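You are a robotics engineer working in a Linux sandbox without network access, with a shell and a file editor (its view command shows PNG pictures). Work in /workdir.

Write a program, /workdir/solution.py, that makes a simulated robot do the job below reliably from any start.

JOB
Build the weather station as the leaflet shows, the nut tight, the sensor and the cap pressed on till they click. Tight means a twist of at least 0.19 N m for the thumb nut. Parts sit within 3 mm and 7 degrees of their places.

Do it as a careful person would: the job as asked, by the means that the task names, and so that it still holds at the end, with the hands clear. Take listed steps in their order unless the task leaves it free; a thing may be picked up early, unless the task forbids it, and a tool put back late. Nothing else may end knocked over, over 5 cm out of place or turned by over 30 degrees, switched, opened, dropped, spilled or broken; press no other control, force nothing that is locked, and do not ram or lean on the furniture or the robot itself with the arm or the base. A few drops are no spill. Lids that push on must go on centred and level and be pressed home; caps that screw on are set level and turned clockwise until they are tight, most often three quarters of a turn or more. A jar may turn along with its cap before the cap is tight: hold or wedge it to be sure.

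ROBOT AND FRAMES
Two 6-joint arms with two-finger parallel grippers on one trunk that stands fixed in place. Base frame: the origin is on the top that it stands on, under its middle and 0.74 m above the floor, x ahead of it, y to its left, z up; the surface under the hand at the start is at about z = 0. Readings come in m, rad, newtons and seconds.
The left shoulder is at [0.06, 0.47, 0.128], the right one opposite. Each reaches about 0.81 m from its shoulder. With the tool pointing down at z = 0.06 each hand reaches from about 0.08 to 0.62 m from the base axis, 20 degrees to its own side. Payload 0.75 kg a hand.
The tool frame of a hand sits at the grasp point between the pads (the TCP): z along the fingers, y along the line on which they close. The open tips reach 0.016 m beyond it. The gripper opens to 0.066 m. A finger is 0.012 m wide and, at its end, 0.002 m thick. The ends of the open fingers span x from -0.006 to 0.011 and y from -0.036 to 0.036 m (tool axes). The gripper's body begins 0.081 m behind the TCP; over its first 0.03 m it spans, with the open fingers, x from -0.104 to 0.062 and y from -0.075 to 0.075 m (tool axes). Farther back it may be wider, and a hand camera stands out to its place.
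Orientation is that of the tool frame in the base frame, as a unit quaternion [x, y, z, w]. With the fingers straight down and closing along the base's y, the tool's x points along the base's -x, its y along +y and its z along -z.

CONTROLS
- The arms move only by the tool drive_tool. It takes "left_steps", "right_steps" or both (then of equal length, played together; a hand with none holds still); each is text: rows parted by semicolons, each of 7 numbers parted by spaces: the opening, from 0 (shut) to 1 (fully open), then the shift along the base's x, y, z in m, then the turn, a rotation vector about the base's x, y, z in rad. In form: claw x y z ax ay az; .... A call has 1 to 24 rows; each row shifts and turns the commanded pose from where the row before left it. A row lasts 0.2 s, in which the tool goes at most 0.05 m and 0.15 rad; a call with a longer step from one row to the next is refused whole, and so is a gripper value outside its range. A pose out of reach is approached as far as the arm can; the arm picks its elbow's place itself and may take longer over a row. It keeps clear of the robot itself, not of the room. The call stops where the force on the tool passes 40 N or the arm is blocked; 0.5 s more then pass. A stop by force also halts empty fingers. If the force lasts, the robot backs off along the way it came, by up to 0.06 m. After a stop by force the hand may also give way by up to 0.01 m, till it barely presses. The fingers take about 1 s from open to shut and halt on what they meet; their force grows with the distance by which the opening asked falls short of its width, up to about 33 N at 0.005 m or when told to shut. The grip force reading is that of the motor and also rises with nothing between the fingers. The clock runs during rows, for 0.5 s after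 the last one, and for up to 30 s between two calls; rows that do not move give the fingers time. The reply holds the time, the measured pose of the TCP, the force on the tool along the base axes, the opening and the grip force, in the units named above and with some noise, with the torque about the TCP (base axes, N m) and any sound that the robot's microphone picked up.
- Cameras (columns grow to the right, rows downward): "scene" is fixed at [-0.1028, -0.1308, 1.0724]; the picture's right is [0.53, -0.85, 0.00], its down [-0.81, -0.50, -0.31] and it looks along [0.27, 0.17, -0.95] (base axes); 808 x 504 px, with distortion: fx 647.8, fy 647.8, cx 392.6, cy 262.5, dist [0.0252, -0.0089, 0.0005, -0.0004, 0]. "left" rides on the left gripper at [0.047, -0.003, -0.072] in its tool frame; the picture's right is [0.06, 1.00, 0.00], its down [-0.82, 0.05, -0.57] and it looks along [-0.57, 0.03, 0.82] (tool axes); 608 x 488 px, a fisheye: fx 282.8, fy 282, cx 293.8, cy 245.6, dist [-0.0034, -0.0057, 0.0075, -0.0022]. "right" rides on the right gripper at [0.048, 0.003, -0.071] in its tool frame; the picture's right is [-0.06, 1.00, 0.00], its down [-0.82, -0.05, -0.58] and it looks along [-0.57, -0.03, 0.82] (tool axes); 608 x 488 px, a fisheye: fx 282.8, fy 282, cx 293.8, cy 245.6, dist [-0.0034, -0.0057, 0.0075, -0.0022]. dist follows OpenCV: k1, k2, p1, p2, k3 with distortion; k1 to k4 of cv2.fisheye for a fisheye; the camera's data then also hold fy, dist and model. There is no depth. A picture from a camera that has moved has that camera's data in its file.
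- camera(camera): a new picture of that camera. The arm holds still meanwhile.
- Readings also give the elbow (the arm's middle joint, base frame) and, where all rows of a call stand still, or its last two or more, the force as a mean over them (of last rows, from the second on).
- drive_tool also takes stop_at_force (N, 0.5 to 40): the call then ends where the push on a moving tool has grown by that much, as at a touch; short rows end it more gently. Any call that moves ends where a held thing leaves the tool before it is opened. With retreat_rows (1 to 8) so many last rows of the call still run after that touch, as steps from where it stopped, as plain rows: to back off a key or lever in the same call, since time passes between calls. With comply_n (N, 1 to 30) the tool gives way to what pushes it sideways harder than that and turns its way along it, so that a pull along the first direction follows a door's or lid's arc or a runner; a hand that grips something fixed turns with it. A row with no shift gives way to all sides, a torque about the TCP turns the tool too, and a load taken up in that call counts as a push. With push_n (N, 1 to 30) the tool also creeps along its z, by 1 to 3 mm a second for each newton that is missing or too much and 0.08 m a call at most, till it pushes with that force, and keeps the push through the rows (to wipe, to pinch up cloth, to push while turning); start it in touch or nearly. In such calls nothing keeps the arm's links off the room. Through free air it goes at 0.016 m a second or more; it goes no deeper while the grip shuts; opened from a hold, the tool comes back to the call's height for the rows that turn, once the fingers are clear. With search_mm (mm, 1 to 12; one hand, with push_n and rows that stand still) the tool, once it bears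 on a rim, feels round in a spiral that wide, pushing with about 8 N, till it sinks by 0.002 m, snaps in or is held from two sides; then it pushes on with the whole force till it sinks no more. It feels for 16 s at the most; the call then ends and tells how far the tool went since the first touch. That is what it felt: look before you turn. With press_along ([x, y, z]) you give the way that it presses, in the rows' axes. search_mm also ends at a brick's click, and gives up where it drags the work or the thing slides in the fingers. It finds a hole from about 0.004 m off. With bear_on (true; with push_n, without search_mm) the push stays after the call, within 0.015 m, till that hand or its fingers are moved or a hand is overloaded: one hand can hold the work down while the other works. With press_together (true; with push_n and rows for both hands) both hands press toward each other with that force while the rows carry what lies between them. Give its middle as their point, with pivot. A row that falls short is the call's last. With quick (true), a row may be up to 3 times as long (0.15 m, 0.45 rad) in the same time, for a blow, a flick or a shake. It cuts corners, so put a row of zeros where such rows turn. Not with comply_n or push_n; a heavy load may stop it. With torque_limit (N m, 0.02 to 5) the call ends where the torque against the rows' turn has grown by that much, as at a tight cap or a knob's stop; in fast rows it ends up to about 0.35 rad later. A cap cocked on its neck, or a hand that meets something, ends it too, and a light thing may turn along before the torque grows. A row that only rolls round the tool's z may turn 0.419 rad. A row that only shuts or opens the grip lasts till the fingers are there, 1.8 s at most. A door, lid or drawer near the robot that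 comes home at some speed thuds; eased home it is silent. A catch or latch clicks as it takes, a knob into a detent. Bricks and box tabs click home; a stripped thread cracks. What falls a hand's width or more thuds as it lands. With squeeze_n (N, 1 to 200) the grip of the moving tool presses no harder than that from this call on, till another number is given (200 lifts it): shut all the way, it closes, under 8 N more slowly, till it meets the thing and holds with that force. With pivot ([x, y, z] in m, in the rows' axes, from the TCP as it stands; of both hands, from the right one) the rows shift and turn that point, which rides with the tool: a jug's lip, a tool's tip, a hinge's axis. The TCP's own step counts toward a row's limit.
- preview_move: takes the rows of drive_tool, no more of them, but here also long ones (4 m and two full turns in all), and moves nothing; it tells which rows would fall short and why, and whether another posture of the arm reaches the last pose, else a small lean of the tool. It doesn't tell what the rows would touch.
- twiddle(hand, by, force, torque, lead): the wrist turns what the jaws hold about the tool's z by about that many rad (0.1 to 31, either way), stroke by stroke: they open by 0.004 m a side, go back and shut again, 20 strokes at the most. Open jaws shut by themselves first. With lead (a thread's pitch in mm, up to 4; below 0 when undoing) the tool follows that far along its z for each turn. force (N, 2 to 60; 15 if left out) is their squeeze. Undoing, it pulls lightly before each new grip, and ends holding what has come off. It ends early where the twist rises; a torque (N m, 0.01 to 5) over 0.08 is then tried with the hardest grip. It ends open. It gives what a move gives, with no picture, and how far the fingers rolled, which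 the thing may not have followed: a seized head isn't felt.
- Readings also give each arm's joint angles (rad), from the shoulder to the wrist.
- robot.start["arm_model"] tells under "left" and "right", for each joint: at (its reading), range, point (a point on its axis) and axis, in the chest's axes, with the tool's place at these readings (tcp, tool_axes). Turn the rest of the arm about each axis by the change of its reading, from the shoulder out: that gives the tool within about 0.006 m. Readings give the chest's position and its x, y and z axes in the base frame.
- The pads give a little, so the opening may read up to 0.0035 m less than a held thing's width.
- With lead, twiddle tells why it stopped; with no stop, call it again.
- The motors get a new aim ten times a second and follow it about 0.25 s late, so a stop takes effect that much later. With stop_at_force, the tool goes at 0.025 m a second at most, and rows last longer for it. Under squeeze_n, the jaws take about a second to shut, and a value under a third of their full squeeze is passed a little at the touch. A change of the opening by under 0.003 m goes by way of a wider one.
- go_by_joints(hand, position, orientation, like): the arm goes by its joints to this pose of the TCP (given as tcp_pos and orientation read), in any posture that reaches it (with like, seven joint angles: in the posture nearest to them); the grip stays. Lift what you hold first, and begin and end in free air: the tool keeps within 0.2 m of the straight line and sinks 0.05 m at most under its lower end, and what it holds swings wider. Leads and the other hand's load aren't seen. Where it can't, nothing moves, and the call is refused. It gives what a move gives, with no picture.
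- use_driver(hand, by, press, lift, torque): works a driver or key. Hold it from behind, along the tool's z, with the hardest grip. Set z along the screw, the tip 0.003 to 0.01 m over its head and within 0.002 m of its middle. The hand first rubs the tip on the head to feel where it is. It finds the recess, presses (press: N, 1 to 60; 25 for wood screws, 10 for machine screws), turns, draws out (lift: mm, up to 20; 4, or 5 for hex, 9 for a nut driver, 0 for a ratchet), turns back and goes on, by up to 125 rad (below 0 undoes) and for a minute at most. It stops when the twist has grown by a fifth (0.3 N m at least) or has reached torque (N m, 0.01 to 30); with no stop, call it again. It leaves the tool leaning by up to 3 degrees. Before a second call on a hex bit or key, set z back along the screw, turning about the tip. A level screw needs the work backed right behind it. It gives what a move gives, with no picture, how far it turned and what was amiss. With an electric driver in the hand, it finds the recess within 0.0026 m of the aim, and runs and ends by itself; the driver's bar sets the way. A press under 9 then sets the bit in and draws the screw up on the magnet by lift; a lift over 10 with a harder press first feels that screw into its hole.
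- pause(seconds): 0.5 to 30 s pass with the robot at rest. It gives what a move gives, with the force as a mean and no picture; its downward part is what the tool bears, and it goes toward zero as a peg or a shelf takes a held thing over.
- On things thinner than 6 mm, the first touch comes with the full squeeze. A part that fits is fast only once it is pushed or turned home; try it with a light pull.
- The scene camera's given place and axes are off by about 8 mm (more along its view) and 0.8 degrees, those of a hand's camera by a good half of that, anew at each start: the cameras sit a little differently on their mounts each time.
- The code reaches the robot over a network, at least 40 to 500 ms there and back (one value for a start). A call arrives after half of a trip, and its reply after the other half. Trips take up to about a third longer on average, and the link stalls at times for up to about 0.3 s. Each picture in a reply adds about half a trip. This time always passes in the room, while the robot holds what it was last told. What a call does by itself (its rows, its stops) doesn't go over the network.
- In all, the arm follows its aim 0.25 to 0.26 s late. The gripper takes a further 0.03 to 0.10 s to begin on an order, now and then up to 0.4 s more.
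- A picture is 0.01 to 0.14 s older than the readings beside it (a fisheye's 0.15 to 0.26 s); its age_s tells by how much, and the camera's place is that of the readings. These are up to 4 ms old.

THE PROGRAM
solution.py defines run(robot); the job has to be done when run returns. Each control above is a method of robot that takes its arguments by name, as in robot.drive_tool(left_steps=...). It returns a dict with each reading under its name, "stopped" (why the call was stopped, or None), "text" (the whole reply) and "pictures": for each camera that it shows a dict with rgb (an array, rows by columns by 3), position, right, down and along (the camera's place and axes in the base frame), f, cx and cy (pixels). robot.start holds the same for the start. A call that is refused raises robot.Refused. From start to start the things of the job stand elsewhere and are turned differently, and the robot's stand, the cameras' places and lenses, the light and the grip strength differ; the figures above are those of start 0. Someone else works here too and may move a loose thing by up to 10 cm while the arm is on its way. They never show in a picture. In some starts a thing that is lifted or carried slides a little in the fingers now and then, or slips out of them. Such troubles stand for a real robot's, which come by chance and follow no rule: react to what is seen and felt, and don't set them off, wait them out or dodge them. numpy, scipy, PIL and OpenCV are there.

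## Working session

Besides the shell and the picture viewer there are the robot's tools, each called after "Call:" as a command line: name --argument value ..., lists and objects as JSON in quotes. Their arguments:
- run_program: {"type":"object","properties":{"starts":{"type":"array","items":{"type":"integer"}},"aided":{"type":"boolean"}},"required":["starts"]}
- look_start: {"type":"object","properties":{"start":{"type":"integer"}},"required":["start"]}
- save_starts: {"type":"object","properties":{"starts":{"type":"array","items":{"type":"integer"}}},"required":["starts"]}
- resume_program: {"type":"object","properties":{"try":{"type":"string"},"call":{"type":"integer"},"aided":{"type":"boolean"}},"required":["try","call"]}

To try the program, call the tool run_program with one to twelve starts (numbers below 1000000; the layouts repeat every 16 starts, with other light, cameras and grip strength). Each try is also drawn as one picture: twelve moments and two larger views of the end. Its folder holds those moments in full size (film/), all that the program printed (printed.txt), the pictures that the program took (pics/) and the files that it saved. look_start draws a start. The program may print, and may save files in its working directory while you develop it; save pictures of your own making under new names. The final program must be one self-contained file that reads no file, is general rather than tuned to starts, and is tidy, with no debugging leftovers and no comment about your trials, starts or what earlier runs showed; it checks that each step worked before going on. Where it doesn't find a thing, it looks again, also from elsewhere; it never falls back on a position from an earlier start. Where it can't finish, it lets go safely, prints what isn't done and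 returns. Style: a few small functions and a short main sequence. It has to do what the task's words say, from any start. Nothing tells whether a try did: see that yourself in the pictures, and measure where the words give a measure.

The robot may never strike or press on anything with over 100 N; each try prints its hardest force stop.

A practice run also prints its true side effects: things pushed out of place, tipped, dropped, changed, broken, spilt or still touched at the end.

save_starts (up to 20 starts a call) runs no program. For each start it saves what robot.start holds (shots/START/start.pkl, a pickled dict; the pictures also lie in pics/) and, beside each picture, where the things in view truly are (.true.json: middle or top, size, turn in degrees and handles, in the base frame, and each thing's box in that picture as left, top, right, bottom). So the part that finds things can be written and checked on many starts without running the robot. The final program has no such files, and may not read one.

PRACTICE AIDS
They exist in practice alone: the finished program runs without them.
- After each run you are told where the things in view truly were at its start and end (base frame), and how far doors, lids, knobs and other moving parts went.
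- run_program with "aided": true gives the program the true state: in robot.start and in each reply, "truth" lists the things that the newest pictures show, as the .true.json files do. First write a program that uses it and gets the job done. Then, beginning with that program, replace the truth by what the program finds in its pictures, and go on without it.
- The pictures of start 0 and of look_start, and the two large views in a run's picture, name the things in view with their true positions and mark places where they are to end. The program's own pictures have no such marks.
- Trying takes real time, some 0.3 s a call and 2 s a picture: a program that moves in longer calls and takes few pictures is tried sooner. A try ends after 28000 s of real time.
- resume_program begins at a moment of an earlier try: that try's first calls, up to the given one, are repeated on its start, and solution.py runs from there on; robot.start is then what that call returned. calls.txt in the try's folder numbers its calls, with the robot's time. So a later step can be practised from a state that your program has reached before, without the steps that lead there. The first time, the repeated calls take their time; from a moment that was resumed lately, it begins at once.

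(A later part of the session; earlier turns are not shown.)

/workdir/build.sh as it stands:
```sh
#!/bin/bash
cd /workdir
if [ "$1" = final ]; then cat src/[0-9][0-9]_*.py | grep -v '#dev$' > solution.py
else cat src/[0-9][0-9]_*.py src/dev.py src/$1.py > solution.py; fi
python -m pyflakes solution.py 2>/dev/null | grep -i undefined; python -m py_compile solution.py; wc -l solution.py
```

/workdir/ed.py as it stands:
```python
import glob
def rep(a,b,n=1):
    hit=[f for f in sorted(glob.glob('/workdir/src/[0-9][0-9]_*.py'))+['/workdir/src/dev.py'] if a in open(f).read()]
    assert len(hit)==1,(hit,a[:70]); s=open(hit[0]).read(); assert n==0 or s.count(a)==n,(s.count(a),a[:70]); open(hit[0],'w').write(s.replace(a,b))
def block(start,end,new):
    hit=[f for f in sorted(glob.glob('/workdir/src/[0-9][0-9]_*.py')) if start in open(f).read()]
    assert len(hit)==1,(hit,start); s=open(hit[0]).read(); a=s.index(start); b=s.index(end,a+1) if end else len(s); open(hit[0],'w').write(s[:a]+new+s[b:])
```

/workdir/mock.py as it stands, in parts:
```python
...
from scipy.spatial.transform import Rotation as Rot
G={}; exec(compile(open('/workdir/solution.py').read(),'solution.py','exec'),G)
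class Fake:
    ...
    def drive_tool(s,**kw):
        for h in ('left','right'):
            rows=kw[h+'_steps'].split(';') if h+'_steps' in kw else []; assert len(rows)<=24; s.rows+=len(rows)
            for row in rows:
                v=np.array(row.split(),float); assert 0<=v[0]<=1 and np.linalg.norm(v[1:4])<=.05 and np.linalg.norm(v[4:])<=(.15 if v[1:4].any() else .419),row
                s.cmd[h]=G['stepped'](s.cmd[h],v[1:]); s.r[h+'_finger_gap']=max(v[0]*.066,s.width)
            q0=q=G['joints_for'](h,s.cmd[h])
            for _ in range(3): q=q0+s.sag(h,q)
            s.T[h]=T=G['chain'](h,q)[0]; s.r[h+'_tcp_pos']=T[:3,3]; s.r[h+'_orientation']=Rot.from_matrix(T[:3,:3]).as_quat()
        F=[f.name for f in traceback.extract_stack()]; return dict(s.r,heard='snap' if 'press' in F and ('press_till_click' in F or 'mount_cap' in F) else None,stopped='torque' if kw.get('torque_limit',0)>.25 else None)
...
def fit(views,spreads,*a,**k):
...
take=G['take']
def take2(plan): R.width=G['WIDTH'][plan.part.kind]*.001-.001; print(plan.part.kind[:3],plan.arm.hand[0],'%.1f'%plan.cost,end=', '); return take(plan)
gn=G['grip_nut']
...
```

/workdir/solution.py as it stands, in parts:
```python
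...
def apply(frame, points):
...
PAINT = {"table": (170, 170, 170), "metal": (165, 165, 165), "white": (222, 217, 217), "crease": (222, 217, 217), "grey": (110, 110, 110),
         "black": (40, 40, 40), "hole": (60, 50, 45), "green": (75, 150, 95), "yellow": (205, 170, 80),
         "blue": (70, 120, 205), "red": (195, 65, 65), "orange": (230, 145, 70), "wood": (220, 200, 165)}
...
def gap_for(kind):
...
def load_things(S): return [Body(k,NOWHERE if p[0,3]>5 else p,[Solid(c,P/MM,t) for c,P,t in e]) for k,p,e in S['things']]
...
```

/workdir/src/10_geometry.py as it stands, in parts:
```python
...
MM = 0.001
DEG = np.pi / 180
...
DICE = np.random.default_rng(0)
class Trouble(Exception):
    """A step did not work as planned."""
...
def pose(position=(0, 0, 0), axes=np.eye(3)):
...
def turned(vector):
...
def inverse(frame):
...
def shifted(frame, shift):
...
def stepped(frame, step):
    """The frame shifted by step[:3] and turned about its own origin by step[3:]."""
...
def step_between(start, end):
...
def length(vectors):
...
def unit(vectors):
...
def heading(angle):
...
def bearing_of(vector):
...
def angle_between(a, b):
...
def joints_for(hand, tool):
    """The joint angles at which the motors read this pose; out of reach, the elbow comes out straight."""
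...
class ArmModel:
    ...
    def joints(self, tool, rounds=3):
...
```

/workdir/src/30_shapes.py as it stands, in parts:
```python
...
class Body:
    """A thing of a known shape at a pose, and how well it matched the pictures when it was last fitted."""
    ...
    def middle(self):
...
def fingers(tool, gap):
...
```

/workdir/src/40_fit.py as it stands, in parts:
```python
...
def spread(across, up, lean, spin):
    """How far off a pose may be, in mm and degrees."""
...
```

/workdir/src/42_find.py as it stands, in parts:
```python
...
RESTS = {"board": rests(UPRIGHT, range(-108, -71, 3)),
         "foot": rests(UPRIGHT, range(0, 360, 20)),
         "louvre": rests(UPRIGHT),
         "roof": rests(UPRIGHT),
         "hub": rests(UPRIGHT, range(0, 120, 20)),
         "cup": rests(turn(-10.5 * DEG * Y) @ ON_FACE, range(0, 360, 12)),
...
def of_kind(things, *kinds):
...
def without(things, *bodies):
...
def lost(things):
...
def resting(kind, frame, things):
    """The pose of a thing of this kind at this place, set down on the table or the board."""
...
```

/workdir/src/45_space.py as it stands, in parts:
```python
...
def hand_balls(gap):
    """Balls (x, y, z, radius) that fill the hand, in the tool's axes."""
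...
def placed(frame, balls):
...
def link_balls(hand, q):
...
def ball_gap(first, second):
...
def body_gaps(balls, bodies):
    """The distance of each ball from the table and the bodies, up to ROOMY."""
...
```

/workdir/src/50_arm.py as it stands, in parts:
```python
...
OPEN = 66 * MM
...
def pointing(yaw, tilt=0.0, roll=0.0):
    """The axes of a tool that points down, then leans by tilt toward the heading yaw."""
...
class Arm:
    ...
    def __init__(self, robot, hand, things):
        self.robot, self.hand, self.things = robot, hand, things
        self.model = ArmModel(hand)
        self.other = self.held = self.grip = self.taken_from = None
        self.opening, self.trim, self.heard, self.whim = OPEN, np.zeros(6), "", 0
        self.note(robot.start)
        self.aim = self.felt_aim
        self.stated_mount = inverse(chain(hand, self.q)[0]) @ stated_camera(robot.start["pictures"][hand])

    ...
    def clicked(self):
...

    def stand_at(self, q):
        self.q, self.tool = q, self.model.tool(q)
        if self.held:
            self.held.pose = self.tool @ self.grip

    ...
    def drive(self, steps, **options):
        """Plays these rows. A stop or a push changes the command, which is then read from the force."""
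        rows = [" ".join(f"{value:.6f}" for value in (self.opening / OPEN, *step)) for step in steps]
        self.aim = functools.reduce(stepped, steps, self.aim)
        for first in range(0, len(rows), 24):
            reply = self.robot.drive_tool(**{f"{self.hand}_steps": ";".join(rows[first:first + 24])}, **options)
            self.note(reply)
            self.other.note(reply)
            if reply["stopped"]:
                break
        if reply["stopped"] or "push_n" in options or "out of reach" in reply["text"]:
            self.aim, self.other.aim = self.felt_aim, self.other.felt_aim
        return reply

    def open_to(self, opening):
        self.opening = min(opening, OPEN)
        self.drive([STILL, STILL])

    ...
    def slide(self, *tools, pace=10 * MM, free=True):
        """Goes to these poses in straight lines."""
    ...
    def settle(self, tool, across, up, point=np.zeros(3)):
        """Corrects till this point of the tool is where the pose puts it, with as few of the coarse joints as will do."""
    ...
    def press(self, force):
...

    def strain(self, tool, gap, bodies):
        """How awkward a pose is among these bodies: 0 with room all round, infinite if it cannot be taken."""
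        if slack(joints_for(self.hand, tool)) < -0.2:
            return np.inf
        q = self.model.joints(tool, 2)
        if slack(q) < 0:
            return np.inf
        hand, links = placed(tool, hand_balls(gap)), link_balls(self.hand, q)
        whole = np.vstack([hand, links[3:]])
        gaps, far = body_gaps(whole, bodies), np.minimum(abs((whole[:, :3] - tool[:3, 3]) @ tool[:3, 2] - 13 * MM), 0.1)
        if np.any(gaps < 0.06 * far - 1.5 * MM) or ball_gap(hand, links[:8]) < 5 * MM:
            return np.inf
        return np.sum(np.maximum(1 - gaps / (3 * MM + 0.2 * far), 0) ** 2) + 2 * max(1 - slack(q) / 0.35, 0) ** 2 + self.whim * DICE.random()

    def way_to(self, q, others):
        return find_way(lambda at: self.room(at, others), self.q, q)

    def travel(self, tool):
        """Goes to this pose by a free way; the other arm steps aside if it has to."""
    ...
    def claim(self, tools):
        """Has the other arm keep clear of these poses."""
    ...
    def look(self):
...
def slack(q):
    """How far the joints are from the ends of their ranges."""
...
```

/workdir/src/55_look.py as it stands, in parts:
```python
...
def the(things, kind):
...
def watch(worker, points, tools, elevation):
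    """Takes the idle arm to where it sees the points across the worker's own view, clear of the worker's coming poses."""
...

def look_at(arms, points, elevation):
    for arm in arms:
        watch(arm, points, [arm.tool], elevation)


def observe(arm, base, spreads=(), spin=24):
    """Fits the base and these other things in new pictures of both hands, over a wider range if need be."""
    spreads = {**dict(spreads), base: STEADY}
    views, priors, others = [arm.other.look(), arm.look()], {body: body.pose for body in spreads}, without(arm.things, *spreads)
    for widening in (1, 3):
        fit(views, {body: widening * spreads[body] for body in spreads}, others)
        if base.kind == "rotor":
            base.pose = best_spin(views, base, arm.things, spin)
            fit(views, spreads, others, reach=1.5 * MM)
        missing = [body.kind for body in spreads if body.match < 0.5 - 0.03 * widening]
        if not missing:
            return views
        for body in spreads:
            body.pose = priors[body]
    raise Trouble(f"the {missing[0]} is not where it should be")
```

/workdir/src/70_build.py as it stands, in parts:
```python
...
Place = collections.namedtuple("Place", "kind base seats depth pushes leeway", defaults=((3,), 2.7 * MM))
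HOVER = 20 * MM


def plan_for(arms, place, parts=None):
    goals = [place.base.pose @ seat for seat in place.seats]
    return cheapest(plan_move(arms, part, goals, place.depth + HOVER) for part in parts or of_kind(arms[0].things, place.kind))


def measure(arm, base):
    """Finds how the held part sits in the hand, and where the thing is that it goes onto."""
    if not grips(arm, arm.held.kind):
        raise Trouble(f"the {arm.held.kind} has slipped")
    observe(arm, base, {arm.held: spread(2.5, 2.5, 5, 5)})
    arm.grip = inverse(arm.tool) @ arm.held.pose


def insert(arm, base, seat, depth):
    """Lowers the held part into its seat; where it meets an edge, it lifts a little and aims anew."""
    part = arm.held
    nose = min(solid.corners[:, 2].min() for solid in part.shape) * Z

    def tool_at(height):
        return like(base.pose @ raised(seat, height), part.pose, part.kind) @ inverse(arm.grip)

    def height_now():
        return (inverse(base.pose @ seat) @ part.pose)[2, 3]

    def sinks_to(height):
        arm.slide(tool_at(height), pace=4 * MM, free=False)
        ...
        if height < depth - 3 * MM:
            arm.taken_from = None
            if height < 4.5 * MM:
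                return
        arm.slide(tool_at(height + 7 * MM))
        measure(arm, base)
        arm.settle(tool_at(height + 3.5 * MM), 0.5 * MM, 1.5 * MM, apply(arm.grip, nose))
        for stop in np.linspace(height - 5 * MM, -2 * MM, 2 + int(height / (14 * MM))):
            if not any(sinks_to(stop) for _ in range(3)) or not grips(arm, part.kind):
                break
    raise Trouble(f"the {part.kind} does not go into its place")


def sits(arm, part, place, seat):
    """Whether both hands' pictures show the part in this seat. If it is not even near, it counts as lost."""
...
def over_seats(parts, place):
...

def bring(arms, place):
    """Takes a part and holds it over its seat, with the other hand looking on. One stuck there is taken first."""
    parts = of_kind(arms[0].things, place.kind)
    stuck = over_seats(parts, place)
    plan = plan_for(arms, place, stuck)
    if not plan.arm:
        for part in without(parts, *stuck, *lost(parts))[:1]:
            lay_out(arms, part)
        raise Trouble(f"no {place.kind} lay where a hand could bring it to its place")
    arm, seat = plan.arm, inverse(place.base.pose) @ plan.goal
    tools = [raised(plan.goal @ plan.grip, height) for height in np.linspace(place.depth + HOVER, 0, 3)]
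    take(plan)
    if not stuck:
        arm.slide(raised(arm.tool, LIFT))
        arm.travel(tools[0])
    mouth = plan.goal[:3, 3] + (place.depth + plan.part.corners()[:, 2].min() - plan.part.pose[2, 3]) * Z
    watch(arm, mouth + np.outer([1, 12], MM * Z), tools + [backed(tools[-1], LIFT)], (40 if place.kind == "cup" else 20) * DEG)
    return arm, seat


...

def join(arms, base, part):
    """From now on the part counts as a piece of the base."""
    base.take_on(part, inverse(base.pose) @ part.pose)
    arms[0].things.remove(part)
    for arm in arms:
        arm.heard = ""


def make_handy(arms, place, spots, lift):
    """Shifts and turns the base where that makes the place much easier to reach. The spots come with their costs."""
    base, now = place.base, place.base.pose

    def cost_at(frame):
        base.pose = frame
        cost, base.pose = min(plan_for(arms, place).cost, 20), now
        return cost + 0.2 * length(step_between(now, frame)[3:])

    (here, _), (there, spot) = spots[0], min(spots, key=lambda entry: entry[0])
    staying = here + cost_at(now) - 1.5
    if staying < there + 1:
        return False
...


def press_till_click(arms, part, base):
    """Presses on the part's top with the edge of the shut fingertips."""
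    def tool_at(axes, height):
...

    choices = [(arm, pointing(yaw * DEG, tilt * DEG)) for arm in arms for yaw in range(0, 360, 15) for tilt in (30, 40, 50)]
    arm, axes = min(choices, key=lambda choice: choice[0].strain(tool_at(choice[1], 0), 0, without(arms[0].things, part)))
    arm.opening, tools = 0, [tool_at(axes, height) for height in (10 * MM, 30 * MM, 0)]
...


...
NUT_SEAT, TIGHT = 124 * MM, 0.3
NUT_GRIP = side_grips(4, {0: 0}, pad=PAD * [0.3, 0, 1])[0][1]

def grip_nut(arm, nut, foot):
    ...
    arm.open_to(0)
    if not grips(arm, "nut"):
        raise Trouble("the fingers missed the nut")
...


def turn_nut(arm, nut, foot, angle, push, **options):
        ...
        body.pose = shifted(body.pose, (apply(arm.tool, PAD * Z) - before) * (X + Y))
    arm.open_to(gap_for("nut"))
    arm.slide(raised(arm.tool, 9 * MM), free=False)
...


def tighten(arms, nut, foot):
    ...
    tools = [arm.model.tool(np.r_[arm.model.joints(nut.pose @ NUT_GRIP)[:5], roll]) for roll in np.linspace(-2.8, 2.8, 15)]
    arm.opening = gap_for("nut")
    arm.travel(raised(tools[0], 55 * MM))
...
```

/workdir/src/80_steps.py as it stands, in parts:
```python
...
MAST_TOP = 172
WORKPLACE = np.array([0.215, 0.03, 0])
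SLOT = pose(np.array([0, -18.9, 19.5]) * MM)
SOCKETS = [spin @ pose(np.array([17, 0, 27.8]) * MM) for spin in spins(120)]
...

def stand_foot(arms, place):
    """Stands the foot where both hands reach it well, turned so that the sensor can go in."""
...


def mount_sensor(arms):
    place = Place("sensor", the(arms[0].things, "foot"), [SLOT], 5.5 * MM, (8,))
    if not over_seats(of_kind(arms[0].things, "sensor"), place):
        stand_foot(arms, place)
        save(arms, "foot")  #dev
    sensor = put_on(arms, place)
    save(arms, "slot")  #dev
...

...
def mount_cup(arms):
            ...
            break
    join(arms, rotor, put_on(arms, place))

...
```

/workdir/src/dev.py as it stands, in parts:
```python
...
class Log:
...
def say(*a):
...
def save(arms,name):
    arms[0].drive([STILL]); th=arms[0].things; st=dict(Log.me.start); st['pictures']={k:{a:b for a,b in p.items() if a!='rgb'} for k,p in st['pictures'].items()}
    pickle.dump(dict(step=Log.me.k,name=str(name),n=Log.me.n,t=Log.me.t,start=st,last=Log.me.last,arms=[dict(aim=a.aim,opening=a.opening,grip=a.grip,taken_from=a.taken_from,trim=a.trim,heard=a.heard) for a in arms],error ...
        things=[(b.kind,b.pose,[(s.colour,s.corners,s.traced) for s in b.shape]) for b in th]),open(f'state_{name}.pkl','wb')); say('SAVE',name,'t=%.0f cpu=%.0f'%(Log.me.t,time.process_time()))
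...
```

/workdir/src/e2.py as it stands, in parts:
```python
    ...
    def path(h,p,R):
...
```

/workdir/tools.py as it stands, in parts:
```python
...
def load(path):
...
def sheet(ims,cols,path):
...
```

```bash
cd /workdir && export OMP_NUM_THREADS=1; (python mock.py 16 18 19 20 21 22 23 > /tmp/m1.txt 2>&1 & python mock.py 24 25 26 27 28 29 30 31 > /tmp/m2.txt 2>&1; wait); cat /tmp/m1.txt /tmp/m2.txt | cut -c1-330; grep -h handy /tmp/sm/*/dev.txt | grep foot
```

```text
-- 16 foo r 2.8, sen r 0.5, lou l 0.3, lou l 0.0, lou l 0.1, lou l 0.8, roo l 0.3, nut l 0.0, bea r 0.0, hub r 0.0, cap l 0.0, cup r 2.7, rot l 2.9, cup r 2.9, rot l 5.3, cup r 4.9, left 0 t=0 cpu=19
calls 515 rows 3038 cpu 19
-- 18 foo l 2.2, sen r 1.0, lou r 0.3, lou l 0.0, lou l 0.0, lou l 0.2, roo r 0.6, nut r 0.0, bea r 0.2, hub r 0.0, cap l 0.3, cup r 2.4, cup l 3.6, Trouble: no cup lay where a hand could bring it to its place
Trouble: no cup lay where a hand could bring it to its place
Trouble: no cup lay where a hand could bring it to its place
Trouble: no cup lay where a hand could bring it to its place
Trouble: no cup lay where a hand could bring it to its place
Trouble: no cup lay where a hand could bring it to its place
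left 1 t=0 cpu=39
calls 791 rows 5107 cpu 19
-- 19 sen l 0.1, lou l 0.3, lou l 0.0, lou l 0.1, lou l 0.6, roo l 0.0, nut l 0.0, bea r 0.0, hub r 0.0, cap r 0.0, cup r 1.3, rot r 1.6, cup r 1.5, rot r 3.5, cup r 3.1, left 0 t=0 cpu=53
calls 492 rows 2802 cpu 15
-- 20 sen r 2.6, lou l 0.3, lou l 0.0, lou l 0.1, lou l 0.3, roo l 0.3, nut r 0.0, bea r 0.0, hub r 0.0, cap l 0.0, cup l 1.3, cup r 2.2, cup l 3.5, Trouble: no cup lay where a hand could bring it to its place
rot l 3.1, cup l 1.9, left 0 t=0 cpu=68
calls 578 rows 3597 cpu 16
-- 21 sen l 0.7, lou l 0.3, lou l 0.1, lou l 0.4, lou r 1.0, roo l 0.5, nut l 0.0, bea l 0.0, hub r 0.2, cap l 0.3, cup r 1.3, rot l 1.8, cup r 1.4, rot l 4.0, cup r 3.7, left 0 t=0 cpu=82
calls 502 rows 2995 cpu 14
-- 22 foo l 2.2, sen r 0.4, lou l 0.3, lou l 0.0, lou l 0.0, lou l 0.1, roo l 0.2, nut l 0.0, bea l 0.0, hub r 0.0, cap l 0.0, cup r 1.2, rot l 1.5, cup r 1.2, rot l 1.6, cup r 1.2, left 0 t=0 cpu=96
calls 523 rows 3172 cpu 14
-- 23 foo r 3.0, sen r 1.2, lou l 0.3, lou l 0.0, lou l 0.0, lou l 0.0, roo l 0.0, nut l 0.0, bea r 0.0, hub r 0.2, cap r 0.0, cup l 2.2, rot l 2.0, cup r 1.8, rot l 3.9, cup r 3.6, left 0 t=0 cpu=110
calls 527 rows 3340 cpu 14
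-- 24 foo r 3.9, sen r 3.1, lou l 0.3, lou l 0.0, lou l 0.0, lou l 0.0, roo l 0.2, nut r 0.0, bea r 0.0, hub r 0.0, cap r 4.1, cup r 1.4, cup l 1.5, rot l 2.4, cup r 2.2, left 0 t=0 cpu=13
calls 504 rows 3054 cpu 12
-- 25 foo r 22.0, Trouble: no sensor lay where a hand could bring it to its place
Trouble: no sensor lay where a hand could bring it to its place
Trouble: no sensor lay where a hand could bring it to its place
Trouble: no sensor lay where a hand could bring it to its place
Trouble: no sensor lay where a hand could bring it to its place
Trouble: no sensor lay where a hand could bring it to its place
left 13 t=0 cpu=19
calls 339 rows 2327 cpu 6
-- 26 sen r 0.6, lou l 0.3, lou l 0.0, lou l 0.0, lou l 0.1, roo l 0.0, nut r 0.0, bea r 0.0, hub r 0.0, cap r 0.0, cup r 3.8, rot l 2.7, cup r 2.5, Trouble: no cup lay where a hand could bring it to its place
Trouble: no cup lay where a hand could bring it to its place
Trouble: no cup lay where a hand could bring it to its place
Trouble: no cup lay where a hand could bring it to its place
Trouble: no cup lay where a hand could bring it to its place
Trouble: no cup lay where a hand could bring it to its place
left 1 t=0 cpu=39
calls 794 rows 5224 cpu 21
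-- 27 foo l 3.9, sen l 0.4, lou l 0.3, lou l 0.0, lou l 0.0, lou l 0.6, roo l 0.8, nut r 0.0, bea r 0.0, hub l 0.0, cap r 0.0, cup r 1.2, cup l 1.2, rot l 1.5, cup r 1.3, left 0 t=0 cpu=52
calls 500 rows 2859 cpu 13
-- 28 foo l 3.1, sen r 0.8, lou l 0.3, lou l 0.0, lou r 0.0, lou l 0.0, roo l 0.0, nut r 0.0, bea l 0.0, hub r 0.2, cap l 0.0, cup r 1.2, rot l 4.4, cup r 4.1, Trouble: no cup lay where a hand could bring it to its place
Trouble: no cup lay where a hand could bring it to its place
Trouble: no cup lay where a hand could bring it to its place
Trouble: no cup lay where a hand could bring it to its place
Trouble: no cup lay where a hand could bring it to its place
Trouble: no cup lay where a hand could bring it to its place
left 1 t=0 cpu=72
calls 820 rows 5386 cpu 21
-- 29 sen l 0.6, lou l 0.3, lou r 0.2, lou l 0.4, lou l 0.8, roo l 0.3, nut r 0.2, bea l 0.0, hub r 0.2, cap l 0.0, cup r 1.6, cup l 2.8, rot l 3.9, cup r 3.8, left 0 t=0 cpu=86
calls 491 rows 2919 cpu 14
-- 30 foo l 4.6, sen r 0.1, lou l 0.3, lou l 0.0, lou l 0.0, lou l 0.2, roo l 1.0, nut l 0.0, bea l 0.0, hub l 0.0, cap l 0.0, cup r 2.1, rot l 2.6, cup r 2.3, rot l 3.5, cup r 3.1, left 0 t=0 cpu=101
calls 525 rows 3348 cpu 16
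-- 31 Trouble: no sensor lay where a hand could bring it to its place
Trouble: no sensor lay where a hand could bring it to its place
Trouble: no sensor lay where a hand could bring it to its place
Trouble: no sensor lay where a hand could bring it to its place
Trouble: no sensor lay where a hand could bring it to its place
Trouble: no sensor lay where a hand could bring it to its place
left 13 t=0 cpu=108
calls 326 rows 2245 cpu 7
3 handy foot 9.01 8.53 2.24 [240.  -0.   0.] 2.79 2.79
3 handy foot 2.23 4.03 1.21 [240.  60.   0.] 2.24 2.24
3 handy foot 1.16 2.26 0.28 [220.  40.   0.] 2.91 inf
3 handy foot 5.00 4.23 1.41 [220.  80.   0.] 21.43 inf
3 handy foot 2.42 3.39 1.56 [210.  70.   0.] 2.18 2.18
3 handy foot 3.24 21.74 1.63 [200.  50.   0.] 2.99 2.99
3 handy foot 4.82 23.32 0.78 [210.  -0.   0.] 3.94 3.94
3 handy foot 5.67 24.17 1.96 [190.  20.   0.] 21.97 21.97
78 handy foot 1.97 20.47 1.96 [190.  20.   0.] 21.96 inf
143 handy foot 1.97 20.47 1.96 [190.  20.   0.] 21.96 inf
206 handy foot 1.97 20.47 1.96 [190.  20.   0.] 21.96 inf
271 handy foot 1.97 20.47 1.96 [190.  20.   0.] 21.96 inf
335 handy foot 1.97 20.47 1.96 [190.  20.   0.] 21.96 inf
3 handy foot 6.98 5.93 3.31 [220.  10.   0.] 3.85 3.85
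3 handy foot 4.06 3.32 2.26 [230.  80.   0.] 3.06 3.06
3 handy foot 7.52 26.02 4.28 [260.  80.   0.] 4.62 4.62
3 handy foot 1.34 19.84 1.26 [190.  50.   0.] 21.27 inf
69 handy foot 1.34 19.84 1.26 [190.  50.   0.] 21.27 inf
131 handy foot 1.34 19.84 1.26 [190.  50.   0.] 21.27 inf
194 handy foot 1.34 19.84 1.26 [190.  50.   0.] 21.27 inf
256 handy foot 1.34 19.84 1.26 [190.  50.   0.] 21.27 inf
322 handy foot 1.34 19.84 1.26 [190.  50.   0.] 21.27 inf
```

```bash
cd /workdir && cat > lay.py <<'E'
"""top-down plan of saved states: lay.py file.pkl ..."""
import sys; from tools import *
exec(open('/workdir/solution.py').read())
ims=[]
for f in sys.argv[1:]:
    S=pickle.load(open(f,'rb')); th=load_things(S); im=np.full((420,560,3),170,np.uint8); px=lambda P:np.int32(np.c_[280-P[:,1]*500,330-P[:,0]*500])
    for b in sorted(th,key=lambda b:b.kind not in('leaflet','board')):
        for s in (b.shape if b.kind!='leaflet' else b.shape[:1]): cv2.fillConvexPoly(im,cv2.convexHull(px(apply(b.pose,s.corners))),PAINT[s.colour] if s.colour!='wood' or s.traced else (150,120,80))
    cv2.putText(im,f[-22:],(5,14),0,.5,(0,0,0)); ims.append(im)
sheet(ims,min(3,len(ims)),'/workdir/v/a.png')
E
python lay.py /tmp/sm/{18,26,28,20}/state_12.pkl /tmp/sm/{25,31,20,24}/state_0.pkl /tmp/sm/16/state_12.pkl
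```

```text
(no output)
```

View /workdir/v/a.png

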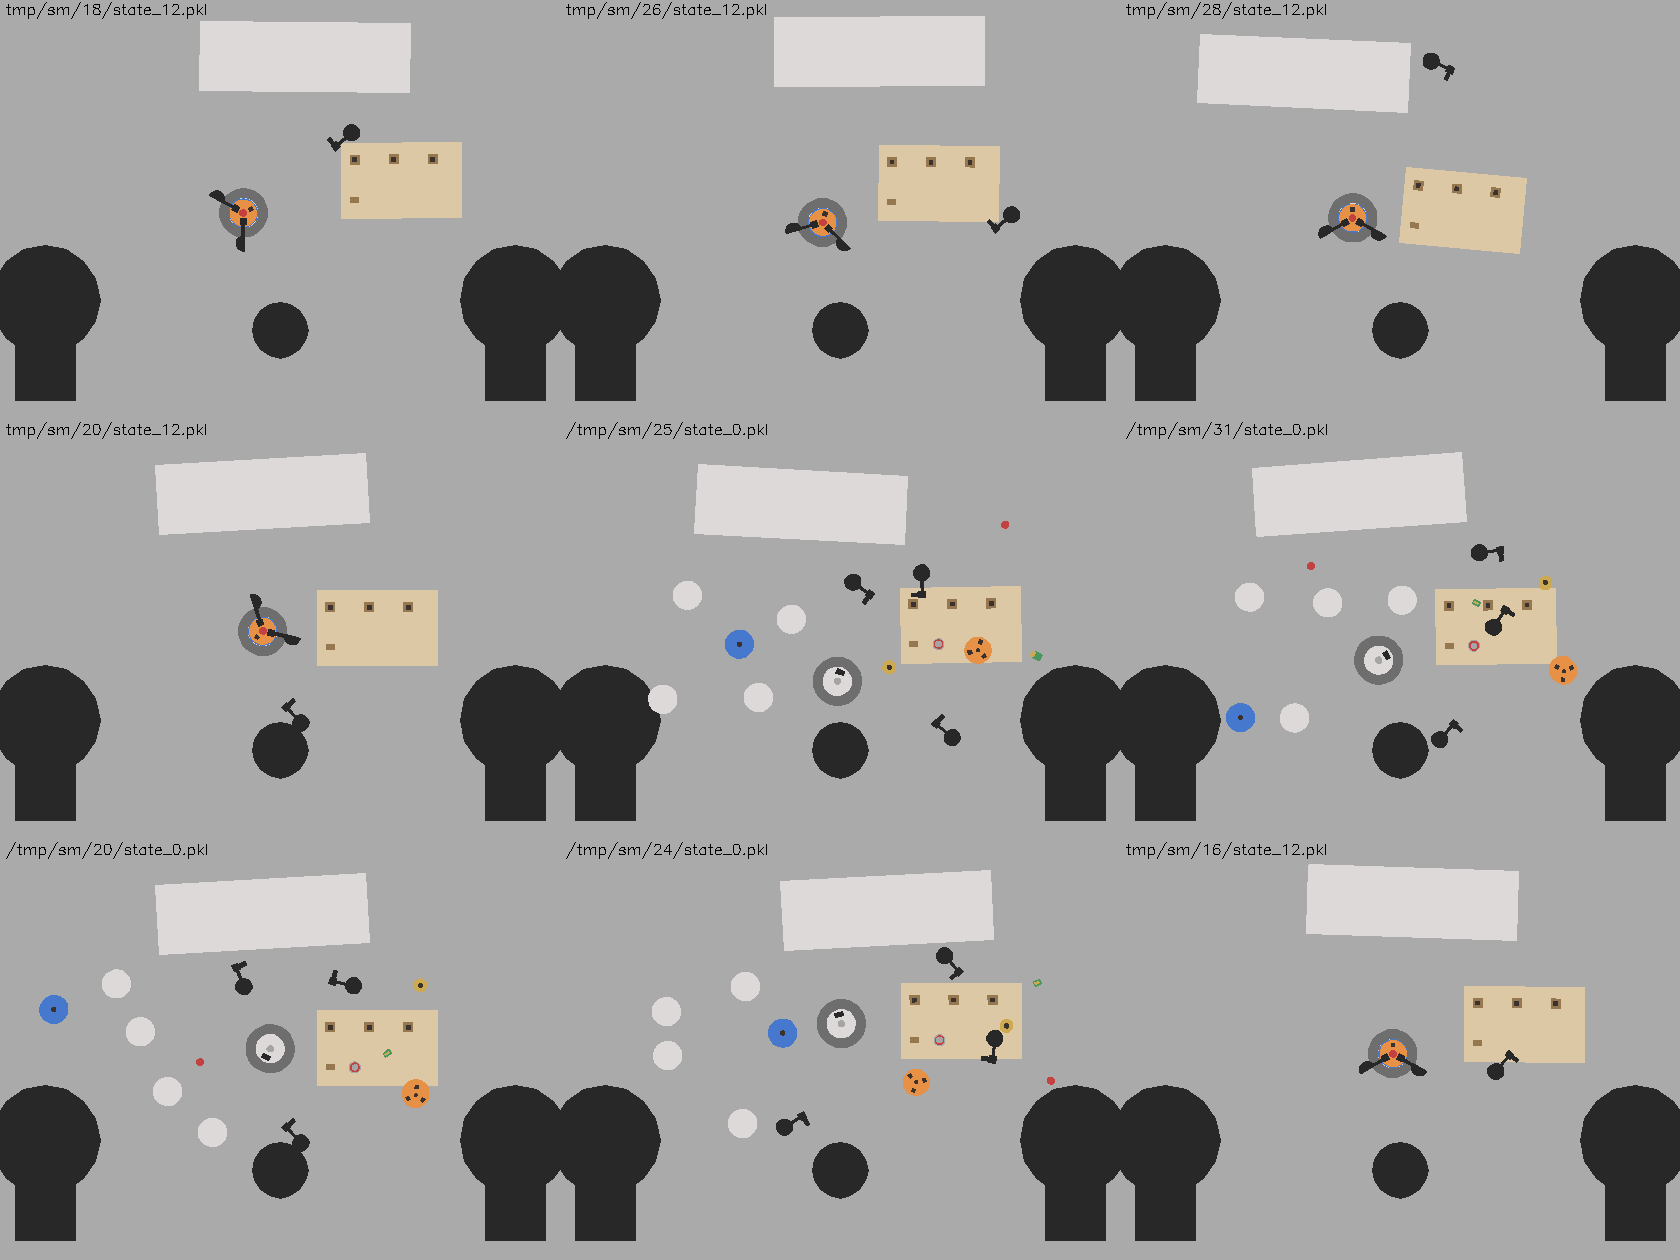

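```bash
cd /workdir && cat > src/60_grasp.py <<'E'


# ---------------------------------------------------------------- planning grips

PAD, FINGERTIP = np.array([3.4, 0, 11]) * MM, np.array([8.5, 0, 15.3]) * MM
LIFT, SPARE = 45 * MM, 14 * MM
# A grip is the tool's pose in a part's axes, and width is that of the part between the fingers.
Plan = collections.namedtuple("Plan", "cost grip width arm part goal", defaults=[np.inf] + 5 * [None])


def spins(stride):
    return np.array([turned(angle * DEG * Z) for angle in range(0, 360, stride)])


def side_grips(width, low, tilts, yaws=range(0, 360, 15), pad=PAD):
    """Grips whose fingertips come down to this height, by tilts with their costs."""
    grips = []
    for (tilt, cost), yaw in itertools.product(tilts.items(), yaws):
        axes = pointing(yaw * DEG, tilt * DEG)
        height = low + 4.2 * np.cos(tilt * DEG) + 5 * np.sin(tilt * DEG)
        grips.append(Plan(cost, pose(height * MM * Z - axes @ pad, axes), width * MM))
    return grips


def cup_grips():
    """Grips that pinch a cup's arm from above and below, from either side."""
    grips = []
    for side, slant, roll in itertools.product((90, -90), (-20, -10, 0, 10, 20), (90, -90)):
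        axes = pointing((side + slant) * DEG, 90 * DEG, roll * DEG)
        grips.append(Plan((slant / 20) ** 2 + 1.5 * (axes[0, 0] > 0), pose(16.5 * MM * X - axes @ (PAD - 1.5 * MM * Z), axes), 4.2 * MM))
    return grips


def rough_grips(part):
    """Grips from above on the part's main piece, however it lies, wherever two sides face each other."""
    corners, flattest = apply(part.pose, part.shape[0].corners), min(part.pose[:3, :3].T, key=lambda axis: abs(axis[2]))
    for yaw, tilt in itertools.product(bearing_of(flattest) + np.arange(0, 360, 30) * DEG, (0, 25 * DEG, 50 * DEG)):
        axes = pointing(yaw, tilt)
        across = corners @ axes[:, 1]
        left, right = (corners[abs(across - end) < 0.3 * MM].mean(axis=0) for end in (across.min(), across.max()))
        if angle_between(unit(right - left), axes[:, 1]) < 0.35 and np.ptp(across) < OPEN - 8 * MM:
            yield Plan(tilt, inverse(part.pose) @ pose((left + right) / 2 + MM * Z - axes @ PAD, axes), np.ptp(across))


GRIPS = {"sensor": side_grips(14, 10, {40: 0, 50: 0.1, 60: 0.4}, (90, -90)) + side_grips(14, 8, {50: 1, 60: 1}, (90, -90), PAD + 3 * MM * Z),
         "louvre": side_grips(56, 2.5, {35: 0, 20: 0.3, 50: 0.6, 0: 0.8}),
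         "roof": side_grips(56, 2.5, {20: 0, 35: 0.1, 0: 0.5, 50: 0.6}),
         "nut": side_grips(25.4, 5.5, {20: 0, 35: 0.1, 0: 0.2, 50: 0.6}),
         "bearing": side_grips(21.6, 1.2, {15: 0, 0: 0.2, 30: 0.2, 45: 0.6}),
         "hub": side_grips(52, 7, {20: 0, 35: 0.2, 0: 0.3, 50: 0.6}),
         "cap": side_grips(13.4, 10, {15: 0, 0: 0.2, 35: 0.3, 50: 0.7, 70: 1.5}),
         "cup": cup_grips(),
         "foot": side_grips(5.8, 150, {20: 0, 0: 0.1, 40: 0.2, 60: 0.6}),
         "rotor": side_grips(52, 10, {0: 0, 15: 1}, pad=PAD * Z)}
ALIKE = collections.defaultdict(lambda: spins(15), sensor=spins(180), cup=spins(360))


def like(frame, model, kind):
    """The frame, spun about its z to face as the model does if a thing of this kind is round."""
    return frame @ turned((len(ALIKE[kind]) > 2) * bearing_of(frame[:3, :3].T @ model[:3, 0]) * Z)


def backed(tool, distance):
    return shifted(tool, -distance * tool[:3, 2])


def raised(frame, height):
    return shifted(frame, height * Z)


def over(tool):
    """The pose from which a hand comes in to grip."""
    return raised(backed(tool, 25 * MM), 50 * MM)


def cheapest(plans):
    return min(plans, key=lambda plan: plan.cost, default=Plan())


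def takings(arms, part, grips=None):
    """The ways in which the part can be taken, the easiest first."""
    plans, bodies = [], arms[0].things if part.kind == "rotor" else without(arms[0].things, part)
    for plan, arm in itertools.product(grips or GRIPS[part.kind], arms):
        strain = arm.strain([part.pose @ plan.grip, over(part.pose @ plan.grip)], plan.width + SPARE, bodies)
        plans += [plan._replace(cost=plan.cost + strain, arm=arm, part=part)] if strain < np.inf else []
    return sorted(plans, key=lambda plan: plan.cost)


def plan_move(plans, goals, way_to):
    """The best of these takings for any of the goals, which come with their costs; way_to gives the part's poses on its way."""
    best = Plan()
    for plan, (worth, goal) in itertools.product(plans, goals):
        if plan.cost + worth < best.cost - 0.1:
            strain = plan.arm.strain(way_to(goal) @ plan.grip, plan.width + SPARE, without(plan.arm.things, plan.part))
            best = cheapest([best, plan._replace(cost=plan.cost + worth + strain, goal=goal)])
    return best


def from_above(rise):
    return lambda goal: [raised(goal, height) for height in np.linspace(0, rise, 2 + int(rise / 0.06))]


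def straight_from(start, lift):
    return lambda goal: [stepped(raised(start, lift), share * step_between(start, goal)) for share in np.linspace(0, 1, 8)]


def crowding(spots, things):
    """For each spot on the table, how close a thing set down there would be to the others."""
    gaps = np.array([thing.distance(spots) for thing in things]) - 50 * MM
    return np.sum(np.where(gaps < 8 * MM, np.inf, 3 * np.maximum(1 - gaps / 0.08, 0) ** 2), axis=0)


# ---------------------------------------------------------------- taking and setting down

def take(plan):
    """Comes in on the part, looking at it twice, and grips it."""
    _, grip, width, arm, part, _ = plan
    say("plan", part.kind, arm.hand, float(plan.cost), float(np.arccos(-grip[2, 2]) / DEG), arm.model.joints(part.pose @ grip), arm.model.joints(plan.goal @ grip))  #dev
    arm.width, arm.opening, views = width, width + SPARE, []
    arm.claim([part.pose @ grip, over(part.pose @ grip)])
    arm.travel(over(part.pose @ grip))
    for distance in (35 * MM, 22 * MM):
        views.append(arm.look())
        fit(views, {part: spread(3, 1, 2, 6)}, without(arm.things, part))
        if part.match < 0.45:
            raise Trouble(f"the {part.kind} is no longer where it was")
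        arm.slide(backed(part.pose @ grip, distance))
    arm.slide(backed(part.pose @ grip, MM))
    arm.settle(part.pose @ grip, 1.2 * MM, 1.2 * MM, PAD)
    arm.open_to(0)
    say("gap", arm.gap / MM, float(width / MM))  #dev
    if not arm.grips():
        raise Trouble(f"the fingers missed the {part.kind}")
    arm.held, arm.grip, arm.taken_from = part, inverse(arm.tool) @ part.pose, part.pose
    arm.grip[:3, 3] -= apply(arm.grip @ grip, PAD)[1] * Y


def let_go(arm):
    """Takes the load off the fingers, opens them and draws the hand back."""
    arm.press(-1)
    arm.held = None
    arm.open_to(arm.gap + SPARE)
    arm.slide(backed(arm.tool, LIFT))


def set_down(arm, goal):
    for height in (4 * MM, -MM):
        arm.slide(raised(goal @ inverse(arm.grip), height), pace=5 * MM, free=False)
    let_go(arm)


def carry(arm, goal, rise=LIFT):
    arm.slide(raised(arm.tool, LIFT if arm.tool[2, 3] < 0.1 else 15 * MM))
    arm.travel(raised(goal @ inverse(arm.grip), rise))


def shift(plan, lift):
    """Moves a thing on a short straight way, just over the others or, with no lift, where it stands."""
    take(plan)
    tools = straight_from(plan.part.pose, lift)(plan.goal) @ inverse(plan.arm.grip)
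    plan.arm.taken_from = plan.part.pose if lift else None
    plan.arm.claim(tools)
    plan.arm.slide(*tools, pace=20 * MM)
    set_down(plan.arm, plan.goal) if lift else let_go(plan.arm)


def lay_out(arms, part):
    """Moves an awkwardly placed part into the open, where it is easy to take."""
    others = without(arms[0].things, part)
    spots = np.array([(x, side * y, 0) for x in np.r_[0.1:0.42:0.03] for y in np.r_[0:0.36:0.03] for side in (1, -1)])
    costs = crowding(spots, others) + 5 * abs(length(spots - the(others, "foot").pose[:3, 3]) - 0.2) + 3 * length(spots - part.middle())
    rests = [Body(part.kind, resting(part.kind, pose(spot, axes), others))
             for spot in spots[np.argsort(costs)[:12:3]] for axes in RESTS[part.kind]]
    goals = [(worth, rest.pose @ spin) for rest in rests if (worth := cheapest(takings(arms, rest)).cost) < AWKWARD for spin in ALIKE[part.kind]]
    plan = plan_move(takings(arms, part, [*rough_grips(part), *GRIPS[part.kind]]), goals, from_above(LIFT))
    if plan.arm:
        take(plan)
        carry(plan.arm, plan.goal)
        set_down(plan.arm, plan.goal)


def free_hand(arm):
    """Puts back what the hand still holds, unless that is in its place already, and opens it."""
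    if arm.held and arm.grips() and arm.taken_from is not None:
        goal, arm.taken_from = arm.taken_from, None
        carry(arm, goal)
        set_down(arm, goal)
    elif arm.opening == 0:
        let_go(arm)
E
cat > /tmp/e.py <<'E'
import sys; sys.path.insert(0,'/workdir')
from ed import *
rep("LIFT, SPARE = 45 * MM, 14 * MM","LIFT, SPARE, AWKWARD = 45 * MM, 14 * MM, 3")
block('    def strain(','    def way_to(','''    def strain(self, tools, gap, bodies):
        """How awkward a way through these poses is among these bodies: 0 with room all round, infinite if it cannot be taken."""
        roughly, worst = np.array([joints_for(self.hand, tool) for tool in tools]), 0
        if slack(roughly) < -0.2 or abs(np.diff(roughly, axis=0)).max() > 0.7:
            return np.inf
        for tool in tools:
            q = self.model.joints(tool, 2)
            hand, links = placed(tool, hand_balls(min(gap, OPEN))), link_balls(self.hand, q)
            whole = np.vstack([hand, links[3:]])
            gaps, far = body_gaps(whole, bodies), np.minimum(abs((whole[:, :3] - tool[:3, 3]) @ tool[:3, 2] - 13 * MM), 0.1)
            if slack(q) < 0 or np.any(gaps < 0.06 * far - 1.5 * MM) or ball_gap(hand, links[:8]) < 5 * MM:
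                return np.inf
            worst = max(worst, np.sum(np.maximum(1 - gaps / (3 * MM + 0.2 * far), 0) ** 2) + 3 * max(1 - slack(q) / 0.35, 0) ** 2)
        return worst + self.whim * DICE.random()

''')
rep("(self.opening / OPEN, *step)","(min(self.opening / OPEN, 1), *step)")
rep("self.opening = min(opening, OPEN)","self.opening = opening")
rep('''self.opening, self.trim, self.heard, self.whim = OPEN, np.zeros(6), "", 0''','''self.opening, self.width, self.trim, self.heard, self.whim = OPEN, 0, np.zeros(6), "", 0''')
rep('''    def stand_at(self, q):''','''    def grips(self):
        return max(self.width - 5 * MM, 1.5 * MM) < self.gap < self.width + 2 * MM

    def stand_at(self, q):''')
rep("not grips(arm, arm.held.kind)","not arm.grips()"); rep("not grips(arm, part.kind)","not arm.grips()"); rep('not grips(arm, "nut")',"not arm.grips()")
rep('''NUT_GRIP = side_grips(4, {0: 0}, pad=PAD * [0.3, 0, 1])[0][1]''','''_, NUT_GRIP, NUT_WIDTH, *_ = side_grips(25.4, 4, {0: 0}, pad=PAD * [0.3, 0, 1])[0]''')
rep('''arm.open_to(gap_for("nut"))''','''arm.open_to(NUT_WIDTH + SPARE)''')
rep('''    arm.opening = gap_for("nut")''','''    arm.width, arm.opening = NUT_WIDTH, NUT_WIDTH + SPARE''')
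rep("choice[0].strain(tool_at(choice[1], 0), 0,","choice[0].strain(from_above(LIFT)(tool_at(choice[1], 0)), 0,")
block('def plan_for(','def measure(','''def plan_for(place, plans):
    goals = [(0, place.base.pose @ seat @ spin) for seat in place.seats for spin in ALIKE[place.kind]]
    return plan_move(plans, goals, from_above(place.depth + HOVER))


''')
block('def bring(','def join(','''def make_handy(arms, place, plans):
    """Turns the rotor, or turns the foot and stands it where both hands reach it well, if that makes the work much easier."""
    base, now = place.base, place.base.pose
    spots, costs, lift = now[None, :3, 3], np.zeros(1), 0
    if base.kind == "foot":
        spots, lift = np.array([now[:3, 3], *itertools.product(np.r_[0.17:0.3:0.01], np.r_[-0.12:0.16:0.01], [0])]), 35 * MM
        costs = length((spots - WORKPLACE) / [0.04, 0.06, 1]) ** 2 + crowding(spots, without(arms[0].things, base))

    def cost_at(frame):
        base.pose = frame
        cost, base.pose = plan_for(place, plans).cost, now
        return cost + 0.2 * length(step_between(now, frame)[3:])

    staying, plan = costs[0] + cost_at(now) - 1, Plan()
    if staying > costs.min() + cheapest(plans).cost:
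        goals = [(costs.min() + cost_at(goal), goal) for goal in pose(spots[costs.argmin()]) @ spins(15)]
        plan = plan_move(takings(arms, base), [goal for goal in goals if goal[0] < staying], straight_from(now, lift))
        say("handy", base.kind, float(costs[0]), float(staying), float(costs.min()), spots[costs.argmin()] / MM, float(min(g[0] for g in goals)), float(plan.cost))  #dev
    if plan.arm:
        shift(plan, lift)
        look_over(arms, place)
        save(arms, f"handy{Log.me.k}")  #dev


def look_over(arms, place):
    """Has both hands look at the seats, and finds the base anew."""
    mouths = apply(place.base.pose, np.array(place.seats)[:, :3, 3])
    reach = Body(place.kind, pose()).shape[0].radius + 8 * MM
    for arm in arms:
        watch(arm, np.vstack([mouths + reach * heading(angle) + 8 * MM * Z for angle in range(6)]), [arm.tool], 35 * DEG)
    observe(arms[0], place.base, spin=180)


def choose(arms, place):
    """The plan for the part that is easiest to bring, after getting it and the base to where they are handy."""
    parts = without(of_kind(arms[0].things, place.kind), *lost(arms[0].things))
    if not parts:
        raise Trouble(f"no {place.kind} is to be seen")
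    part = min(parts, key=lambda part: cheapest(takings(arms, part)).cost)
    if cheapest(takings(arms, part)).cost > AWKWARD:
        lay_out(arms, part)
    plans = takings(arms, part)
    if place.kind in ("sensor", "cup"):
        make_handy(arms, place, plans)
    return plan_for(place, takings(arms, part))


def bring(arms, place):
    """Takes a part and holds it over its seat, with the other hand looking on. One that is stuck there comes first."""
    stuck = over_seats(of_kind(arms[0].things, place.kind), place)
    plan = plan_for(place, takings(arms, stuck[0])) if stuck else choose(arms, place)
    if not plan.arm:
        raise Trouble(f"no hand can bring the {place.kind} to its place")
    take(plan)
    if not stuck:
        carry(plan.arm, plan.goal, place.depth + HOVER)
    tools = from_above(place.depth + HOVER)(plan.goal @ plan.grip)[::-1]
    mouth = plan.goal[:3, 3] + place.depth * Z + nose_of(plan.part)
    watch(plan.arm, mouth + np.outer([1, 12], MM * Z), tools + [backed(tools[-1], LIFT)], (40 if place.kind == "cup" else 20) * DEG)
    return plan.arm, plan.part, inverse(place.base.pose) @ plan.goal


def put_on(arms, place):
    """Gets a part into its place and makes sure that it sits there. One that went astray may be there already."""
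    parts = of_kind(arms[0].things, place.kind)
    if place.kind == "cup" or lost(parts) or over_seats(parts, place):
        look_over(arms, place)
    for part, seat in itertools.product(over_seats(parts, place) + lost(parts), place.seats):
        if sits(arms[0], part, place, seat):
            return part
    arm, part, seat = bring(arms, place)
    insert(arm, place.base, seat, place.depth)
    for force in place.pushes:
        if not arm.clicked():
            arm.press(force)
    let_go(arm)
    if not sits(arm, part, place, seat):
        raise Trouble(f"the {part.kind} does not sit in its place")
    return part


''')
block('def make_handy(arms, place, spots','def press_till_click','')
rep('''def insert(arm''','''def nose_of(part):
    return min(solid.corners[:, 2].min() for solid in part.shape) * Z


def insert(arm''')
rep('''    part = arm.held
    nose = min(solid.corners[:, 2].min() for solid in part.shape) * Z
''','''    part, nose = arm.held, nose_of(arm.held)
''')
rep('''WORKPLACE = np.array([0.215, 0.03, 0])
''','')
rep('''HOVER = 20 * MM
''','''HOVER = 20 * MM
WORKPLACE = np.array([0.215, 0.03, 0])
''')
block('def stand_foot','def mount_sensor','')
rep('''    if not over_seats(of_kind(arms[0].things, "sensor"), place):
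        stand_foot(arms, place)
        save(arms, "foot")  #dev
''','')
block('''    for _ in range(3):
        look_at(''','''    join(arms, rotor''','')
block('def look_at(','def observe','')
s=open('/workdir/mock.py').read().replace("G['WIDTH'][plan.part.kind]*.001-.001","plan.width-.001"); open('/workdir/mock.py','w').write(s)
rep("dict(aim=a.aim,","dict(width=a.width,aim=a.aim,")
E
python /tmp/e.py; ./build.sh f; cat > mall.sh <<'E'
#!/bin/bash
export OMP_NUM_THREADS=1; cd /workdir; (python mock.py 16 17 18 19 20 21 22 23 > /tmp/m1.txt 2>&1 & python mock.py 24 25 26 27 28 29 30 31 > /tmp/m2.txt 2>&1; wait); cat /tmp/m1.txt /tmp/m2.txt | grep -v ^calls | uniq | sed 's/ t=0//' | cut -c1-300
E
chmod +x mall.sh; ./mall.sh
```

```text
1765 solution.py
-- 16 foo r 2.9, sen r 0.6, lou l 0.3, lou l 0.0, lou l 0.1, lou l 0.9, roo l 0.4, nut r 0.0, bea r 0.0, hub r 0.0, cap l 0.0, cup r 3.3, cup r 2.7, cup r 0.0, rot l 1.8, cup r 1.3, left 0 cpu=24
-- 17 foo l 6.5, sen r 0.6, lou l 0.3, lou l 0.0, lou l 0.0, lou l 0.0, roo l 0.2, nut r 0.0, bea r 0.0, hub r 0.0, cap l 0.0, cup r 1.2, rot l 3.0, cup r 2.9, Trouble: no hand can bring the cup to its place
Trouble: no hand can bring the cup to its place
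left 1 cpu=50
-- 18 foo l 2.2, sen r 1.0, lou l 0.3, lou r 0.0, lou l 0.0, lou l 0.3, roo r 0.6, nut r 0.0, bea r 0.3, hub r 0.0, cap r 0.3, cup r 2.5, rot l 2.1, cup r 2.0, cup l 4.0, cup l 1.2, left 0 cpu=73
-- 19 foo r 4.7, sen l 0.2, lou l 0.3, lou l 0.0, lou l 0.1, lou l 0.6, roo l 0.0, nut r 0.0, bea r 0.0, hub r 0.0, cap r 0.0, cup r 1.3, rot l 1.8, cup r 1.5, rot l 3.5, cup r 3.1, left 0 cpu=93
-- 20 Trouble: no hand can bring the sensor to its place
Trouble: no hand can bring the sensor to its place
left 13 cpu=102
-- 21 foo l 2.1, Trouble: no hand can bring the sensor to its place
sen l 0.1, sen l 0.6, lou l 0.3, lou l 0.1, lou l 0.4, lou r 1.0, roo l 0.5, nut l 0.0, bea l 0.0, hub r 0.1, cap r 0.3, cup r 1.4, rot l 1.9, cup r 1.6, rot l 3.5, cup r 3.1, left 0 cpu=128
-- 22 foo l 4.6, sen r 2.8, lou l 0.3, lou l 0.0, lou l 0.0, lou l 0.1, roo l 0.2, nut r 0.0, bea l 0.0, hub r 0.0, cap l 0.0, cup r 1.3, rot l 1.5, cup r 1.2, rot l 1.6, cup r 1.2, left 0 cpu=149
-- 23 foo r 2.9, sen r 1.0, lou l 0.3, lou l 0.0, lou l 0.0, lou l 0.0, roo l 0.0, nut r 0.0, bea r 0.0, hub r 0.3, cap r 0.1, cup r 1.8, rot l 3.9, cup r 3.7, cup l 2.2, left 0 cpu=168
-- 24 sen r 0.0, foo r 1.2, sen r 0.3, lou l 0.3, lou l 0.0, lou l 0.0, lou l 0.0, roo l 0.2, nut r 0.0, bea r 0.0, hub r 0.0, cap r 3.8, cap r 0.0, cup r 1.4, rot l 1.5, cup r 1.2, rot l 2.6, cup r 2.2, left 0 cpu=29
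-- 25 Trouble: no hand can bring the sensor to its place
Trouble: no hand can bring the sensor to its place
left 13 cpu=38
-- 26 sen r 0.6, lou l 0.3, lou l 0.0, lou l 0.0, lou l 0.1, roo l 0.0, nut r 0.0, bea r 0.0, hub r 0.0, cap r 0.0, cup r 2.6, rot l 4.0, cup r 3.8, cup r 0.0, rot l 1.7, cup r 1.2, left 0 cpu=58
-- 27 foo l 3.9, sen l 0.5, lou l 0.3, lou l 0.0, lou l 0.0, lou l 0.7, roo l 0.8, nut r 0.0, bea r 0.0, hub r 0.0, cap r 0.0, cup r 1.2, rot l 1.6, cup r 1.3, cup l 3.9, left 0 cpu=79
-- 28 foo l 3.2, sen r 0.9, lou l 0.3, lou l 0.0, lou r 0.0, lou l 0.0, roo l 0.0, nut r 0.1, bea l 0.0, hub r 0.2, cap l 0.0, cup r 1.2, Trouble: no hand can bring the cup to its place
Trouble: no hand can bring the cup to its place
left 2 cpu=104
-- 29 sen l 0.6, lou l 0.3, lou r 0.2, lou l 0.4, lou l 0.8, roo l 0.3, nut r 0.2, bea l 0.0, hub r 0.2, cap l 0.0, cup r 1.6, cup l 2.9, rot l 3.9, cup r 3.7, left 0 cpu=123
-- 30 foo l 4.6, sen r 0.1, lou l 0.3, lou l 0.0, lou l 0.0, lou l 0.2, roo l 1.1, nut r 0.1, bea l 0.0, hub l 0.0, cap l 0.0, rot l 2.0, cup r 2.0, rot l 2.4, cup r 2.2, rot l 3.6, cup r 3.1, left 0 cpu=144
-- 31 sen r 2.3, foo r 1.6, sen l 0.2, lou l 0.3, lou l 0.1, lou l 0.2, lou l 0.5, roo l 1.6, nut r 0.0, bea r 0.0, hub r 3.5, hub l 0.0, cap l 0.1, cup r 2.1, rot l 1.9, cup r 1.7, rot l 4.3, cup r 4.0, left 0 cpu=172
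```

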